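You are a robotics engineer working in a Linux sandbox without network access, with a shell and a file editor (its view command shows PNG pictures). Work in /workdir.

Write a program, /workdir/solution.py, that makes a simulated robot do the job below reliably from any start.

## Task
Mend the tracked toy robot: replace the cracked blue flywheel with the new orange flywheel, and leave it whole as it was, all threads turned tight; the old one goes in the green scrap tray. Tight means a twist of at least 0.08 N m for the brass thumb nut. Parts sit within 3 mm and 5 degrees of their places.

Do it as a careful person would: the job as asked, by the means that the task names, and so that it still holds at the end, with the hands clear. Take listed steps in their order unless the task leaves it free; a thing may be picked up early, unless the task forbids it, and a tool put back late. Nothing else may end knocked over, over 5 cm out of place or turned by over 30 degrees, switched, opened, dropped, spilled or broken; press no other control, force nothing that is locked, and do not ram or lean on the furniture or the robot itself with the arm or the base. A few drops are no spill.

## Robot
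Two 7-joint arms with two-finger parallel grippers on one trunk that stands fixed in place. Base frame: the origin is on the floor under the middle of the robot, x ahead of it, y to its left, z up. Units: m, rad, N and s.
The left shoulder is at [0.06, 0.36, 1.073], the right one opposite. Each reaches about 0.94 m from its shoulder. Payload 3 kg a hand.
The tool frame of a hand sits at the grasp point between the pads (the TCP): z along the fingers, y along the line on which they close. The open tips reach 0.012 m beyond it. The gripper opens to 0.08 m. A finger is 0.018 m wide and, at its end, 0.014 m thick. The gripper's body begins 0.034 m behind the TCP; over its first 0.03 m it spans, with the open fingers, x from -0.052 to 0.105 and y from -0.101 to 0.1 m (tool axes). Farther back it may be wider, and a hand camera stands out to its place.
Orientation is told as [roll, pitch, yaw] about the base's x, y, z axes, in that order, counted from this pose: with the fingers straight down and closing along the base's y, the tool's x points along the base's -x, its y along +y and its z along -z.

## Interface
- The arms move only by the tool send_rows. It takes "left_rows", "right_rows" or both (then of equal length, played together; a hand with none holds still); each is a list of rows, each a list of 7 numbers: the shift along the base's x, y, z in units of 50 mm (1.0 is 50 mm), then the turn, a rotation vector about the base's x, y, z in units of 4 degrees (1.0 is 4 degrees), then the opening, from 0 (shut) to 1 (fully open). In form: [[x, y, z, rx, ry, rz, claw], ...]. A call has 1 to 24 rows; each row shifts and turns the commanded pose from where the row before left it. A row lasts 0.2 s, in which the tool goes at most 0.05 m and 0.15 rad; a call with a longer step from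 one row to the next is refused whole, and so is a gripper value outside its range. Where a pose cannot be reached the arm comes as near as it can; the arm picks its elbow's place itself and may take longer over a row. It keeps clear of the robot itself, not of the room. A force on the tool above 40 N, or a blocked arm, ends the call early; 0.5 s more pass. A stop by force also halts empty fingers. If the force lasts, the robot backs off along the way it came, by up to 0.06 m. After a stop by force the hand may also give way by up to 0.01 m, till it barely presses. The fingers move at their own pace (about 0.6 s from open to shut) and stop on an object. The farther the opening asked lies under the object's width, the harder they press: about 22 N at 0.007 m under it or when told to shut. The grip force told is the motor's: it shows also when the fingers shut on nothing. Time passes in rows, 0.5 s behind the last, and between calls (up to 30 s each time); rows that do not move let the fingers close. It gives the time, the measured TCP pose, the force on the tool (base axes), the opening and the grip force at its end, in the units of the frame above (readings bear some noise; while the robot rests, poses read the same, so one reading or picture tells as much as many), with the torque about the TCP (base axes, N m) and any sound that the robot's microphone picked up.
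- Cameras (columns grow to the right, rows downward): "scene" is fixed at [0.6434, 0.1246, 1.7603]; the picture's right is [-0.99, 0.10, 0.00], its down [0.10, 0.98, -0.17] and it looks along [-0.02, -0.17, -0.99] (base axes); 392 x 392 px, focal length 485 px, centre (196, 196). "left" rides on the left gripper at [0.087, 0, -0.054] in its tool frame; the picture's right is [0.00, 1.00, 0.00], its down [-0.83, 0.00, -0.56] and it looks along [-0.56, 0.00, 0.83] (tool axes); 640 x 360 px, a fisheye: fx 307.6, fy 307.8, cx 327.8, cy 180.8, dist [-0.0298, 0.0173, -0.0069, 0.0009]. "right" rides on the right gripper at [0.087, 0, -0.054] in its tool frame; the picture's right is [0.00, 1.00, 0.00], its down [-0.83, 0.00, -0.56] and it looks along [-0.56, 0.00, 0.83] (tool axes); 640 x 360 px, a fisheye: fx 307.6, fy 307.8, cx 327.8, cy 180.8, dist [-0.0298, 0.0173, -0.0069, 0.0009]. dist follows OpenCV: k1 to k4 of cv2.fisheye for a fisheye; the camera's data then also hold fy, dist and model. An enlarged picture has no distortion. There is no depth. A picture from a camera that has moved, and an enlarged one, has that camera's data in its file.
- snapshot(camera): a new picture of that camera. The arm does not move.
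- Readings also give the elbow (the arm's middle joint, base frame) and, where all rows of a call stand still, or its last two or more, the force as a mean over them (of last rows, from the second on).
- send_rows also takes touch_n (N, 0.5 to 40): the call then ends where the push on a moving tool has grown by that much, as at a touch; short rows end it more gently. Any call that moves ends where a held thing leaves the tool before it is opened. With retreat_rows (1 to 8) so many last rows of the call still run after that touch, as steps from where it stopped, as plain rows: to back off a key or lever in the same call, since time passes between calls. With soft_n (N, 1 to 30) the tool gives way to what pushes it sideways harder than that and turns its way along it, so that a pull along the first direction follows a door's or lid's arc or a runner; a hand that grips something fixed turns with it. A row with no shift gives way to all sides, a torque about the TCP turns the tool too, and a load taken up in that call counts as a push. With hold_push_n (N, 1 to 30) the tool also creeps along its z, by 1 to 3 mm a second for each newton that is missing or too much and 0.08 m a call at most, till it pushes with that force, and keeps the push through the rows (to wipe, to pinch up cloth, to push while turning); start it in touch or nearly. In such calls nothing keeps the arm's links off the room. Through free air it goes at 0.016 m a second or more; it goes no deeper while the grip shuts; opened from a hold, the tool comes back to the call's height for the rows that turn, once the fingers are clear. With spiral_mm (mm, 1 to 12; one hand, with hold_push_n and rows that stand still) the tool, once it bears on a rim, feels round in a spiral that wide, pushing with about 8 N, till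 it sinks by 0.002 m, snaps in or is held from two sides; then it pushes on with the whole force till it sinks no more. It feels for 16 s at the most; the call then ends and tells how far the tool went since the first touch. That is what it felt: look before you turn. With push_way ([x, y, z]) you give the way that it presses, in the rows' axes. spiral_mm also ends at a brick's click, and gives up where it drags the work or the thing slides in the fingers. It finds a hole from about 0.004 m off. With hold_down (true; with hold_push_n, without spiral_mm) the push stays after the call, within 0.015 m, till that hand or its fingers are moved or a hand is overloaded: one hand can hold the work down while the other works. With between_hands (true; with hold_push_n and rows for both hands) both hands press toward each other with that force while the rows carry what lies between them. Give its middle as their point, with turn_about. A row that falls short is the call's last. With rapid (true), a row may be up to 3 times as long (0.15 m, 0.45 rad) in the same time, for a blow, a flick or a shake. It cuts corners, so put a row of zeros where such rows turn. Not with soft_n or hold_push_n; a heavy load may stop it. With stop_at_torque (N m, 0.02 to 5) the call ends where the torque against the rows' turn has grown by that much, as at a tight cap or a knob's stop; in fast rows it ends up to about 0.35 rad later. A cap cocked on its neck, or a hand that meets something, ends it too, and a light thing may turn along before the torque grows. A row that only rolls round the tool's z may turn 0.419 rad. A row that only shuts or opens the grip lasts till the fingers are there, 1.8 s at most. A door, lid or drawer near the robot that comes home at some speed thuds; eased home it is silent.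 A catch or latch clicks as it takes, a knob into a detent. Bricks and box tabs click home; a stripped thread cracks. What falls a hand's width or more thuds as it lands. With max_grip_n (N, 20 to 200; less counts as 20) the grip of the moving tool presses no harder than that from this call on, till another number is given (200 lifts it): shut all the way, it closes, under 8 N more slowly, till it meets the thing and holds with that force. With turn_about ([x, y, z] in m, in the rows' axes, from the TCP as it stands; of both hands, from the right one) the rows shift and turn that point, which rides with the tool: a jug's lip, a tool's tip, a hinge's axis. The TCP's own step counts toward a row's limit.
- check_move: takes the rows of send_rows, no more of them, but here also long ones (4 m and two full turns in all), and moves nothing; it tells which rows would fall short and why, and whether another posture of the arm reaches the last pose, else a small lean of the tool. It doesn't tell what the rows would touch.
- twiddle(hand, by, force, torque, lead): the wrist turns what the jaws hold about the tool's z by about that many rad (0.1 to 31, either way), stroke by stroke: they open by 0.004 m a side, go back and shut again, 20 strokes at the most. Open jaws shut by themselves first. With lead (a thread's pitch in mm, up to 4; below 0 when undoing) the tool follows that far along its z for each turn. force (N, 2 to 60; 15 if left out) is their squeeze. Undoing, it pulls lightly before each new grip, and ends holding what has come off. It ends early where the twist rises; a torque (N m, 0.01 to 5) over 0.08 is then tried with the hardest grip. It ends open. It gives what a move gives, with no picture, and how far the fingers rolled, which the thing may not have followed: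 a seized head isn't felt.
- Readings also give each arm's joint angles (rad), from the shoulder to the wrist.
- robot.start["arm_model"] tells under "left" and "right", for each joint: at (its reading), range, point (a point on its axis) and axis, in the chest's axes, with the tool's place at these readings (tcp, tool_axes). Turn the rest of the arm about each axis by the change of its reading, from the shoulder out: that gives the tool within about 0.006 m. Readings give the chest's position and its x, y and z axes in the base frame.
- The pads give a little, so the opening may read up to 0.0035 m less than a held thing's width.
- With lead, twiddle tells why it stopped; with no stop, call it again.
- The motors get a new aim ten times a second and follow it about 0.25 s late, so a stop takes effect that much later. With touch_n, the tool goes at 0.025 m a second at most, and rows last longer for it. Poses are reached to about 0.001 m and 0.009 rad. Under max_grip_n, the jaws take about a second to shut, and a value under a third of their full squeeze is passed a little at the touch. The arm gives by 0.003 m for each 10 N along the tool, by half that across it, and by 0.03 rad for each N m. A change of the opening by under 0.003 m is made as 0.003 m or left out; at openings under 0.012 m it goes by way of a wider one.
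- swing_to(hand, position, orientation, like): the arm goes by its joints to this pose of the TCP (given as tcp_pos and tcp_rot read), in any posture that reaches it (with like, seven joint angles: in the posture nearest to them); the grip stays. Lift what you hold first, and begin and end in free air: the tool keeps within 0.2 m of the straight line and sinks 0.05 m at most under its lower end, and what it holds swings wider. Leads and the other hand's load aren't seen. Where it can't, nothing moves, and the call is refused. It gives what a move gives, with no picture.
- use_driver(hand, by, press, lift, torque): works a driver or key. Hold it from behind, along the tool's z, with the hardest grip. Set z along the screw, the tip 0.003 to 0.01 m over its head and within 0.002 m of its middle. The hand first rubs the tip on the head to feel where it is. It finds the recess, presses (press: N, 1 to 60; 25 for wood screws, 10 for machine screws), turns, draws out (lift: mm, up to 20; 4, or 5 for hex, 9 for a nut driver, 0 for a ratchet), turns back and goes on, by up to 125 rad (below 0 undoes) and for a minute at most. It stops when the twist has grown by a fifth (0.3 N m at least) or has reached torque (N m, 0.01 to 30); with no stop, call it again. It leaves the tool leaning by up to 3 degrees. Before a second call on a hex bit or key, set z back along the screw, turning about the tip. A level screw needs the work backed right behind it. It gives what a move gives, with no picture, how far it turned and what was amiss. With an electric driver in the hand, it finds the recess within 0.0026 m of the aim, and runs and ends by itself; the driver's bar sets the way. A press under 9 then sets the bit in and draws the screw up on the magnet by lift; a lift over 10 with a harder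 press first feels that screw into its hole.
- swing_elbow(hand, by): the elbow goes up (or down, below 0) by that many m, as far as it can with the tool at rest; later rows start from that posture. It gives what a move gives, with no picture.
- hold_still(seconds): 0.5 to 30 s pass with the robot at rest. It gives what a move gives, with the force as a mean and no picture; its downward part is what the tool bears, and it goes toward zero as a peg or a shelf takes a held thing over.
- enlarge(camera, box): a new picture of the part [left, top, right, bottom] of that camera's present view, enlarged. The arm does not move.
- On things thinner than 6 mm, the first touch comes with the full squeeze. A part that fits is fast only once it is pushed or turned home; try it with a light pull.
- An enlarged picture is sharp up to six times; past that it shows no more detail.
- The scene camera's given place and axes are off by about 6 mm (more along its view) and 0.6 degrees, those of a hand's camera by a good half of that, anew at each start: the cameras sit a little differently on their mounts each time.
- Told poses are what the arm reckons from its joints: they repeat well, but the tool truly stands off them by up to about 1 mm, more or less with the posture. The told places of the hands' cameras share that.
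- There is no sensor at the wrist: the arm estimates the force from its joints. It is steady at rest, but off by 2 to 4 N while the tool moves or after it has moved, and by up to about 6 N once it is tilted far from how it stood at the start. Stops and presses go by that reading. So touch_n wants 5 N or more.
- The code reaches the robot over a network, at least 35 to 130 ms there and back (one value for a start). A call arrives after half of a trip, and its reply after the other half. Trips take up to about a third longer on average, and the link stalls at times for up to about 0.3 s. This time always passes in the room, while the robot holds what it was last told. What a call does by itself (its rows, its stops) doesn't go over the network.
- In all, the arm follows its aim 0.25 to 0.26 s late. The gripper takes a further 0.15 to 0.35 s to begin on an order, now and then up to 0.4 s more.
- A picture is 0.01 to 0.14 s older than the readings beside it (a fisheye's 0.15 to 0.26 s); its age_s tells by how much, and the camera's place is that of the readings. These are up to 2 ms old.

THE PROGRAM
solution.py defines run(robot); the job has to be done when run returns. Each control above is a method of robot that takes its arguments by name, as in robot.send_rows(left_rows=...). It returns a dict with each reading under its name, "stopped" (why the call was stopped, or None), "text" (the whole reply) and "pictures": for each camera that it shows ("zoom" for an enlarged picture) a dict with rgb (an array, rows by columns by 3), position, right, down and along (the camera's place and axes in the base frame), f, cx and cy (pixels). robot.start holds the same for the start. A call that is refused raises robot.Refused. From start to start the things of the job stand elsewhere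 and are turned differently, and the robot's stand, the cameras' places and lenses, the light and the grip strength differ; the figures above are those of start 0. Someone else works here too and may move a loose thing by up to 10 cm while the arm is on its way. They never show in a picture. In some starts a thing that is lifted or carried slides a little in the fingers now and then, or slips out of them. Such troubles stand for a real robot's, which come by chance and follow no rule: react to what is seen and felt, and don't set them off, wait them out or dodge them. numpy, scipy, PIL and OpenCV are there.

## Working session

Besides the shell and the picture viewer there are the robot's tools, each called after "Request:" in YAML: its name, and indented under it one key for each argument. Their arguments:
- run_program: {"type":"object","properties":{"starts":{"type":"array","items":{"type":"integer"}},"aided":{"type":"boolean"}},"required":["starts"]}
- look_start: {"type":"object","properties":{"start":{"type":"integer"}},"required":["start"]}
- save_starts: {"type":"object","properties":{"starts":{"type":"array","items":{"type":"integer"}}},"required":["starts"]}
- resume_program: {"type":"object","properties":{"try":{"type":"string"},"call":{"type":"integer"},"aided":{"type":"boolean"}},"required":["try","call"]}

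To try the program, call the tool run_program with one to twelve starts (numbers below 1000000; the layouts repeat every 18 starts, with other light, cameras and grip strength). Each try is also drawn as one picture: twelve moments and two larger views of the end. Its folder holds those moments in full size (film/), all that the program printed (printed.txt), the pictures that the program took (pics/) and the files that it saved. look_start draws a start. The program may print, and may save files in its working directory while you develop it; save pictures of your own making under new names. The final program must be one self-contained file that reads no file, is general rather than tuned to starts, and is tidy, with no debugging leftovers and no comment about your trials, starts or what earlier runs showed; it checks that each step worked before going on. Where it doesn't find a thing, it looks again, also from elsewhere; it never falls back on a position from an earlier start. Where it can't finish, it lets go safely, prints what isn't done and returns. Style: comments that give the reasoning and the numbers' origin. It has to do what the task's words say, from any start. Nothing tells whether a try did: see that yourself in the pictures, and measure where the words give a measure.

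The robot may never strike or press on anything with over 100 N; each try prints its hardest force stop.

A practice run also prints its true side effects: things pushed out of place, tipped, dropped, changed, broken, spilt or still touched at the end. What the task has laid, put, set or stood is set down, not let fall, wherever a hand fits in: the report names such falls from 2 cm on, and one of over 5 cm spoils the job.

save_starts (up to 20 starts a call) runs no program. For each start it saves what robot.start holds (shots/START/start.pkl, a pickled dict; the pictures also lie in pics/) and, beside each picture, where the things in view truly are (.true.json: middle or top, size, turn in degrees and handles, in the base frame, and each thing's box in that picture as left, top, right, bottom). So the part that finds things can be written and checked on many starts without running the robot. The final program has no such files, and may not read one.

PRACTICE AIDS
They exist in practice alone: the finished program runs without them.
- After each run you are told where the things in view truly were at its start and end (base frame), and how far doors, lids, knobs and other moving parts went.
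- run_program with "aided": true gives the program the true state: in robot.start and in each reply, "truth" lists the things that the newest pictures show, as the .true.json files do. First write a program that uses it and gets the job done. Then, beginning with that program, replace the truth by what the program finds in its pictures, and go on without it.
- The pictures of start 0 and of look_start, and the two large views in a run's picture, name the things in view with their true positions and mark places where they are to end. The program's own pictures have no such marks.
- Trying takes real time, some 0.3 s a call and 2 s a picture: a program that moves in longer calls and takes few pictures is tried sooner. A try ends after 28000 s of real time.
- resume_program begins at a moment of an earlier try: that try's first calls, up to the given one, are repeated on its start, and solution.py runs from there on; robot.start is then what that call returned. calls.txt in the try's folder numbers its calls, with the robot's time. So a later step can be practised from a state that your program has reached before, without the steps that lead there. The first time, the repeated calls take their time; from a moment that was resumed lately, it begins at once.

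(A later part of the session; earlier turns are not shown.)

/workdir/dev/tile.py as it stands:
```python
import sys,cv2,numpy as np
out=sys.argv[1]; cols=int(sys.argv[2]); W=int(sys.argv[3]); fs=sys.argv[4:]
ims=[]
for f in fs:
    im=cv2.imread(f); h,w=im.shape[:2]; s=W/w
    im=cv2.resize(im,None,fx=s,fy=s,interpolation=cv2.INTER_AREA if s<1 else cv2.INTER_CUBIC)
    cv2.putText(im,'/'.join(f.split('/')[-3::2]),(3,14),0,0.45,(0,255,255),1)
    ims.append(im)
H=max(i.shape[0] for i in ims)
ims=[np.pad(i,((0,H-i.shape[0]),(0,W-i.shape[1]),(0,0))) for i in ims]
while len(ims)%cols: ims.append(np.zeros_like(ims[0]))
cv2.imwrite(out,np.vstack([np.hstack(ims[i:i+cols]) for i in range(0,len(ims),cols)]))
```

```bash
cd /workdir/runs; for s in 0 2; do echo == $s; sed -n '/ tighten/,$p' 021_start$s/trace.txt | grep -E "strokes|nut_rise|PRINT|over_nut" | cut -c1-150 | head -48; done; python3 ../dev/tile.py ../dev/t.png 3 600 021_start{0,2,3,16,17,7}/map.png
```

```text
== 0
 436.5   over_nut -> [-0.4084 0.6916]
 436.5   nut_rise -> 0.0061
 509.0   strokes -14.14 [-0.02, 0.01, -0.03, -0.0, -0.05, -0.0, -0.0, 0.01, 0.03, -0.0, -0.02, -0.0, 0.03] [39 n141 t-114 F-1 M-0.05] [-23 n78 t-114 F
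 509.0   nut_rise -> 0.0039
 580.9   strokes -14.14 [-0.02, 0.02, -0.01, -0.0, -0.02, 0.01, -0.01, 0.02, -0.03, -0.01, -0.03, 0.01, 0.02] [40 n80 t-120 F-0 M-0.10] [-23 n20 t-120
 580.9   nut_rise -> 0.0018
 625.8   strokes -8.33 [-0.03, -0.02, -0.03, 0.01, -0.02, 0.01, -0.04, -0.01] [38 n23 t-123 F0 M-0.03] [-21 n-36 t-123 F6 M-0.04] [-21 n-36 t-123 F-0 
 625.8   nut_rise -> 0.0004
 631.9   strokes -0.30 [-0.03] [17 n-89 t-126 F-0 M0.00] [0 n-100 t-126 F12 M-0.03] [0 n-100 t-126 F0 M0.00] [-0 n-100 t-126 F-0 M0.00]
 637.2   strokes -0.30 [-0.0] [17 n-100 t-126 F-0 M0.03] [-0 n-118 t-126 F10 M-0.02] [-0 n-118 t-126 F-0 M-0.02] [-0 n-118 t-126 F-1 M0.04]
 642.5   strokes -0.30 [0.01] [17 n-117 t-126 F-1 M0.00] [-0 n-130 t-126 F11 M0.01] [-0 n-130 t-126 F-1 M0.00] [-0 n-130 t-126 F-1 M-0.05]
 648.5   strokes -0.30 [-0.01] [17 n-130 t-126 F-1 M-0.07] [-0 n-148 t-126 F11 M0.02] [-0 n-148 t-126 F-1 M0.03] [-0 n-148 t-126 F-1 M0.01]
 654.3   strokes -0.30 [-0.02] [17 n-148 t-126 F0 M-0.12] [-0 n-159 t-126 F10 M-0.04] [-0 n-159 t-126 F-0 M-0.02] [-0 n-159 t-126 F-1 M-0.10]
 659.6   strokes -0.30 [-0.0] [17 n-159 t-126 F0 M-0.03] [-0 n-177 t-126 F12 M-0.06] [-0 n-177 t-126 F-0 M-0.06] [-0 n-177 t-126 F-0 M-0.03]
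 665.3   strokes -0.30 [-0.02] [17 n-176 t-126 F0 M-0.02] [-0 n170 t-126 F11 M-0.04] [-0 n170 t-126 F-0 M-0.02] [-0 n170 t-126 F-0 M-0.03]
 670.7   strokes -0.30 [0.06] [17 n169 t-126 F-1 M0.01] [0 n154 t-126 F12 M-0.07] [0 n154 t-126 F-0 M-0.13] [-1 n154 t-126 F-1 M-0.05]
 676.2   strokes -0.30 [0.12] [17 n154 t-126 F1 M-0.02] [0 n142 t-126 F10 M0.10] [0 n142 t-126 F-1 M-0.02] [0 n142 t-126 F-1 M-0.02]
 681.2   strokes -0.22 [0.01] [15 n143 t-127 F-0 M0.01] [2 n142 t-127 F8 M0.04] [2 n142 t-127 F-0 M0.03] [2 n142 t-127 F-1 M-0.09]
 686.7   strokes -0.30 [0.08] [17 n142 t-127 F-1 M-0.04] [-0 n142 t-128 F8 M0.13] [-0 n142 t-128 F-1 M0.05] [-0 n142 t-128 F-0 M0.02]
 692.4   strokes -0.30 [-0.01] [17 n142 t-128 F-0 M0.05] [-0 n143 t-129 F8 M0.13] [-0 n143 t-129 F-0 M0.14] [-0 n143 t-129 F-0 M0.01]
 697.8   strokes -0.30 [-0.01] [17 n143 t-129 F-1 M0.11] [-0 n142 t-129 F8 M0.14] [-0 n142 t-129 F1 M0.15] [-0 n142 t-129 F-2 M-0.04]
 703.3   strokes -0.30 [-0.05] [17 n142 t-129 F0 M-0.05] [-0 n142 t-130 F8 M-0.08] [-0 n142 t-130 F-0 M-0.03] [-0 n142 t-130 F-1 M-0.11]
 708.5   strokes -0.30 [-0.02] [17 n142 t-130 F-1 M0.08] [-0 n141 t-131 F9 M-0.02] [-0 n142 t-131 F1 M0.00] [-0 n142 t-131 F0 M-0.08]
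 713.7   strokes -0.30 [0.03] [17 n142 t-131 F-1 M0.03] [0 n141 t-135 F8 M0.00] [0 n140 t-134 F-0 M-0.03] [-0 n140 t-134 F-0 M0.00]
 719.4   strokes -0.30 [0.18] [17 n140 t-134 F-1 M0.05] [0 n139 t-141 F7 M0.16] [0 n139 t-141 F-1 M-0.02] [-0 n139 t-141 F-0 M0.00]
 724.3   strokes -0.22 [0.06] [15 n139 t-141 F0 M0.03] [2 n140 t-148 F7 M0.05] [2 n140 t-148 F-0 M-0.01] [2 n140 t-148 F-1 M-0.03]
 729.6   strokes -0.30 [0.08] [17 n140 t-148 F0 M-0.06] [0 n139 t-151 F7 M0.07] [0 n139 t-151 F-0 M-0.01] [-0 n139 t-151 F-2 M0.06]
 734.9   strokes -0.30 [0.17] [17 n140 t-152 F-1 M-0.06] [0 n139 t-153 F8 M0.12] [0 n139 t-153 F0 M-0.05] [-0 n139 t-153 F0 M0.04]
 740.3   strokes -0.22 [-0.01] [15 n139 t-153 F0 M-0.16] [2 n139 t-153 F9 M0.02] [2 n139 t-153 F0 M0.03] [2 n139 t-153 F-0 M-0.05]
 745.8   strokes -0.30 [0.08] [17 n139 t-153 F-1 M0.01] [0 n140 t-155 F8 M0.13] [-0 n140 t-155 F-0 M0.05] [-0 n140 t-155 F-1 M0.06]
 750.9   strokes -0.30 [0.03] [17 n139 t-155 F0 M0.03] [0 n139 t-156 F8 M0.00] [0 n139 t-156 F-1 M-0.03] [-1 n139 t-156 F-1 M-0.11]
 756.3   strokes -0.30 [0.06] [17 n139 t-156 F-0 M0.09] [-0 n140 t-159 F7 M0.08] [-0 n140 t-159 F0 M0.02] [-0 n140 t-159 F-1 M0.07]
 761.8   strokes -0.30 [0.1] [17 n140 t-159 F-0 M0.02] [0 n139 t-164 F8 M0.01] [0 n139 t-164 F-1 M-0.09] [-0 n139 t-164 F-0 M0.04]
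 767.0   strokes -0.22 [0.04] [15 n139 t-164 F0 M0.12] [2 n139 t-169 F7 M0.06] [2 n139 t-169 F-0 M0.02] [2 n139 t-169 F-1 M-0.09]
 767.0 PRINT Trying to tighten the nut: the nut does not get tight.
 770.2   over_nut -> [-0.3570 0.6930]
 770.2   nut_rise -> 0.0000
 777.7   strokes -0.30 [-0.02] [18 n139 t-169 F-0 M-0.09] [18 n139 t-169 F10 M-0.15] [18 n139 t-169 F-1 M-0.13] [18 n139 t-169 F-3 M0.02]
 783.1   strokes -0.30 [-0.01] [36 n139 t-169 F1 M0.02] [18 n139 t-169 F6 M-0.02] [18 n139 t-169 F0 M-0.01] [18 n139 t-169 F-0 M0.00]
 788.6   strokes -0.30 [-0.01] [35 n140 t-170 F-1 M0.01] [19 n139 t-173 F5 M-0.05] [19 n139 t-173 F-1 M-0.04] [19 n139 t-173 F-0 M0.00]
 794.3   strokes -0.30 [0.03] [36 n140 t-174 F-1 M-0.06] [19 n139 t178 F6 M-0.03] [19 n139 t178 F1 M-0.06] [18 n139 t178 F2 M-0.01]
 799.8   strokes -0.30 [0.14] [35 n139 t178 F-0 M-0.07] [19 n139 t169 F6 M0.07] [19 n139 t169 F-0 M-0.07] [19 n139 t169 F-2 M0.02]
 805.3   strokes -0.22 [0.15] [33 n139 t169 F-1 M0.08] [21 n139 t169 F8 M0.22] [21 n139 t169 F-0 M0.07] [21 n139 t169 F0 M0.08]
 810.9   strokes -0.22 [0.08] [33 n139 t169 F2 M0.03] [21 n139 t168 F11 M0.02] [21 n139 t168 F-0 M-0.06] [21 n139 t168 F0 M0.04]
 812.5   nut_rise -> 0.0001
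 812.5 PRINT Trying to set the wheel's lugs straight: the hand has no room to turn the wheel.
 812.5 PRINT Trying to set the wheel's lugs straight: the hand has no room to turn the wheel.
 812.5 PRINT Trying to set the wheel's lugs straight: the hand has no room to turn the wheel.
== 2
 308.6   over_nut -> [-3.7571 0.9929]
 308.6   nut_rise -> 0.0060
 336.8   strokes -14.14 [0.02, -0.01, -0.1] [56 n150 t-144 F1 M0.10] [146 n-116 t-145 F9 M0.10] [146 n-116 t-145 F1 M0.08] [56 n-116 t-145 F1 M-0.03] 
 336.8   nut_rise -> 0.0036
 365.1   strokes -14.14 [-0.02, -0.01, -0.01] [56 n66 t-146 F-0 M0.19] [146 n156 t-146 F8 M-0.14] [146 n157 t-146 F0 M-0.12] [56 n156 t-146 F1 M-0.02]
 365.1   nut_rise -> 0.0014
 382.3   strokes -5.88 [0.1, 0.02] [5 n-21 t-148 F-1 M0.04] [-163 n172 t-148 F12 M0.06] [-163 n172 t-148 F1 M-0.04] [5 n172 t-148 F1 M0.10] [-163 n3 t
 382.3   nut_rise -> 0.0006
 388.9   strokes -0.30 [-0.03] [-70 n3 t-148 F-0 M0.01] [-87 n-14 t-148 F21 M0.00] [-87 n-14 t-148 F2 M0.03] [-87 n-14 t-148 F3 M0.02]
 394.4   strokes -0.30 [-0.13] [-70 n-14 t-148 F0 M0.09] [-88 n-31 t-148 F21 M0.10] [-87 n-31 t-148 F2 M0.23] [-87 n-31 t-148 F1 M0.23]
 400.2   strokes -0.30 [0.09] [-70 n-31 t-148 F1 M0.06] [-87 n-46 t-148 F19 M0.18] [-87 n-46 t-148 F-0 M0.09] [-87 n-46 t-148 F-0 M0.05]
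 406.3   strokes -0.22 [-0.11] [-72 n-46 t-148 F2 M0.11] [-85 n-59 t-148 F21 M0.07] [-85 n-59 t-148 F1 M0.18] [-85 n-59 t-148 F0 M0.14]
 412.1   strokes -0.30 [-0.03] [-70 n-59 t-148 F1 M0.18] [-87 n-75 t-148 F21 M0.01] [-87 n-75 t-148 F2 M0.04] [-87 n-75 t-148 F2 M0.03]
 418.0   strokes -0.30 [-0.06] [-70 n-75 t-148 F-0 M0.03] [-87 n-93 t-148 F20 M0.19] [-87 n-93 t-148 F1 M0.25] [-87 n-93 t-148 F2 M0.16]
 424.5   strokes -0.30 [-0.05] [-70 n-93 t-148 F2 M-0.03] [-87 n-107 t-148 F15 M-0.03] [-87 n-107 t-148 F-2 M0.02] [-87 n-107 t-148 F-2 M0.04]
 430.4   strokes -0.30 [0.1] [-70 n-107 t-148 F1 M0.05] [-87 n-125 t-148 F17 M0.16] [-87 n-125 t-148 F0 M0.06] [-87 n-125 t-148 F-0 M0.07]
 435.6   strokes -0.22 [0.01] [-73 n-124 t-148 F3 M-0.01] [-85 n-134 t-148 F18 M0.23] [-85 n-134 t-148 F-0 M0.22] [-85 n-134 t-148 F-1 M0.19]
 441.2   strokes -0.30 [0.23] [-70 n-134 t-148 F1 M0.16] [-87 n-151 t-148 F22 M0.18] [-87 n-151 t-148 F2 M-0.05] [-87 n-151 t-148 F1 M0.11]
 446.7   strokes -0.22 [-0.13] [-73 n-151 t-148 F1 M0.16] [-85 n-162 t-148 F22 M0.09] [-85 n-162 t-148 F2 M0.22] [-85 n-162 t-148 F1 M0.20]
 452.3   strokes -0.30 [-0.04] [-70 n-162 t-148 F2 M0.03] [-88 n-180 t-148 F20 M0.07] [-88 n-180 t-148 F0 M0.11] [-88 n-180 t-148 F0 M0.15]
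 457.5   strokes -0.30 [0.14] [-70 n-180 t-148 F2 M-0.08] [-87 n165 t-148 F18 M0.23] [-87 n165 t-148 F-1 M0.09] [-87 n165 t-148 F-0 M0.13]
 462.9   strokes -0.22 [0.03] [-73 n165 t-148 F1 M0.16] [-85 n162 t-148 F17 M0.21] [-85 n162 t-148 F0 M0.18] [-85 n162 t-148 F0 M0.02]
 467.9   strokes -0.30 [0.03] [-70 n162 t-148 F1 M0.07] [-87 n148 t-148 F19 M0.27] [-87 n148 t-148 F0 M0.24] [-87 n148 t-148 F-0 M0.09]
 473.4   strokes -0.30 [0.19] [-70 n148 t-148 F0 M0.06] [-87 n148 t-159 F11 M0.15] [-87 n148 t-159 F0 M-0.04] [-88 n148 t-159 F0 M-0.03]
 478.7   strokes -0.22 [0.15] [-73 n148 t-159 F0 M0.09] [-85 n148 t-159 F15 M0.20] [-85 n148 t-159 F0 M0.05] [-85 n148 t-159 F0 M0.08]
 483.9   strokes -0.22 [0.07] [-73 n148 t-159 F2 M0.12] [-85 n148 t-159 F15 M0.08] [-85 n148 t-159 F1 M0.01] [-85 n148 t-159 F0 M0.07]
 489.8   strokes -0.30 [0.17] [-70 n148 t-159 F1 M0.22] [-87 n148 t-159 F12 M0.27] [-87 n148 t-159 F-0 M0.10] [-88 n148 t-159 F0 M-0.04]
 495.6   strokes -0.22 [-0.01] [-73 n148 t-159 F-0 M-0.04] [-85 n148 t-159 F18 M0.08] [-85 n148 t-159 F2 M0.09] [-85 n148 t-159 F2 M0.21]
 500.6   strokes -0.30 [0.21] [-70 n148 t-159 F-0 M0.17] [-87 n148 t-159 F12 M0.22] [-87 n148 t-159 F-0 M0.01] [-87 n148 t-159 F-1 M-0.10]
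 506.3   strokes -0.22 [0.08] [-72 n148 t-159 F-0 M0.03] [-85 n148 t-159 F13 M0.18] [-85 n148 t-159 F-1 M0.10] [-85 n148 t-159 F-1 M0.10]
 511.7   strokes -0.30 [0.19] [-70 n148 t-159 F1 M0.27] [-87 n148 t-159 F13 M0.24] [-87 n148 t-159 F0 M0.05] [-88 n148 t-159 F0 M0.23]
 516.6   strokes -0.22 [0.12] [-72 n148 t-159 F4 M-0.04] [-85 n148 t-159 F16 M0.23] [-85 n148 t-159 F1 M0.11] [-85 n148 t-159 F0 M-0.12]
 522.0   strokes -0.22 [0.08] [-73 n148 t-159 F1 M-0.03] [-85 n148 t-159 F15 M0.24] [-85 n148 t-160 F1 M0.16] [-85 n148 t-160 F1 M0.12]
 526.9   strokes -0.30 [0.23] [-70 n148 t-159 F0 M0.21] [-87 n147 t-159 F15 M0.36] [-87 n149 t-160 F4 M0.13] [-87 n149 t-160 F4 M0.21]
 526.9 PRINT Trying to tighten the nut: the nut does not get tight.
 529.9   over_nut -> [-3.7510 0.9990]
 529.9   nut_rise -> 0.0000
 536.9   strokes -0.30 [0.16] [-70 n149 t-160 F0 M0.14] [-87 n148 t-160 F13 M0.26] [-87 n149 t-160 F-0 M0.10] [-87 n149 t-160 F0 M-0.08]
 542.3   strokes -0.22 [0.24] [-72 n149 t-160 F-0 M0.03] [-85 n148 t-160 F16 M0.26] [-85 n148 t-159 F2 M0.02] [-85 n148 t-159 F2 M0.07]
 547.9   strokes -0.22 [-0.06] [-72 n148 t-159 F0 M-0.08] [-85 n148 t-160 F14 M0.06] [-85 n148 t-160 F1 M0.12] [-85 n148 t-160 F1 M-0.04]
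 553.5   strokes -0.30 [0.08] [-70 n148 t-160 F1 M0.08] [-87 n148 t-160 F16 M0.23] [-87 n148 t-160 F1 M0.15] [-87 n148 t-160 F0 M0.11]
 558.4   strokes -0.22 [-0.02] [-72 n148 t-160 F-0 M-0.06] [-85 n148 t-160 F16 M0.28] [-85 n148 t-160 F1 M0.30] [-85 n148 t-160 F1 M0.07]
 563.6   strokes -0.30 [0.24] [-70 n148 t-159 F-0 M0.19] [-87 n148 t-159 F13 M0.27] [-87 n149 t-160 F0 M0.03] [-87 n149 t-160 F-1 M0.00]
 568.8   strokes -0.22 [-0.09] [-72 n149 t-160 F2 M0.15] [-85 n148 t-160 F15 M-0.06] [-85 n149 t-160 F1 M0.03] [-85 n149 t-160 F1 M0.08]
 574.6   strokes -0.30 [0.23] [-70 n148 t-160 F1 M-0.03] [-87 n148 t-160 F13 M0.35] [-87 n148 t-160 F1 M0.12] [-87 n148 t-160 F0 M0.04]
 580.1   strokes -0.22 [-0.02] [-72 n148 t-160 F1 M0.11] [-85 n148 t-160 F14 M0.08] [-85 n148 t-160 F0 M0.10] [-85 n148 t-160 F-1 M-0.03]
 584.9   strokes -0.30 [0.22] [-70 n148 t-160 F2 M0.16] [-87 n148 t-160 F12 M0.35] [-87 n148 t-160 F0 M0.13] [-87 n148 t-160 F1 M0.24]
 590.8   strokes -0.22 [0.04] [-72 n148 t-160 F2 M-0.02] [-85 n148 t-160 F14 M-0.07] [-85 n148 t-160 F1 M-0.11] [-85 n148 t-160 F1 M0.10]
```

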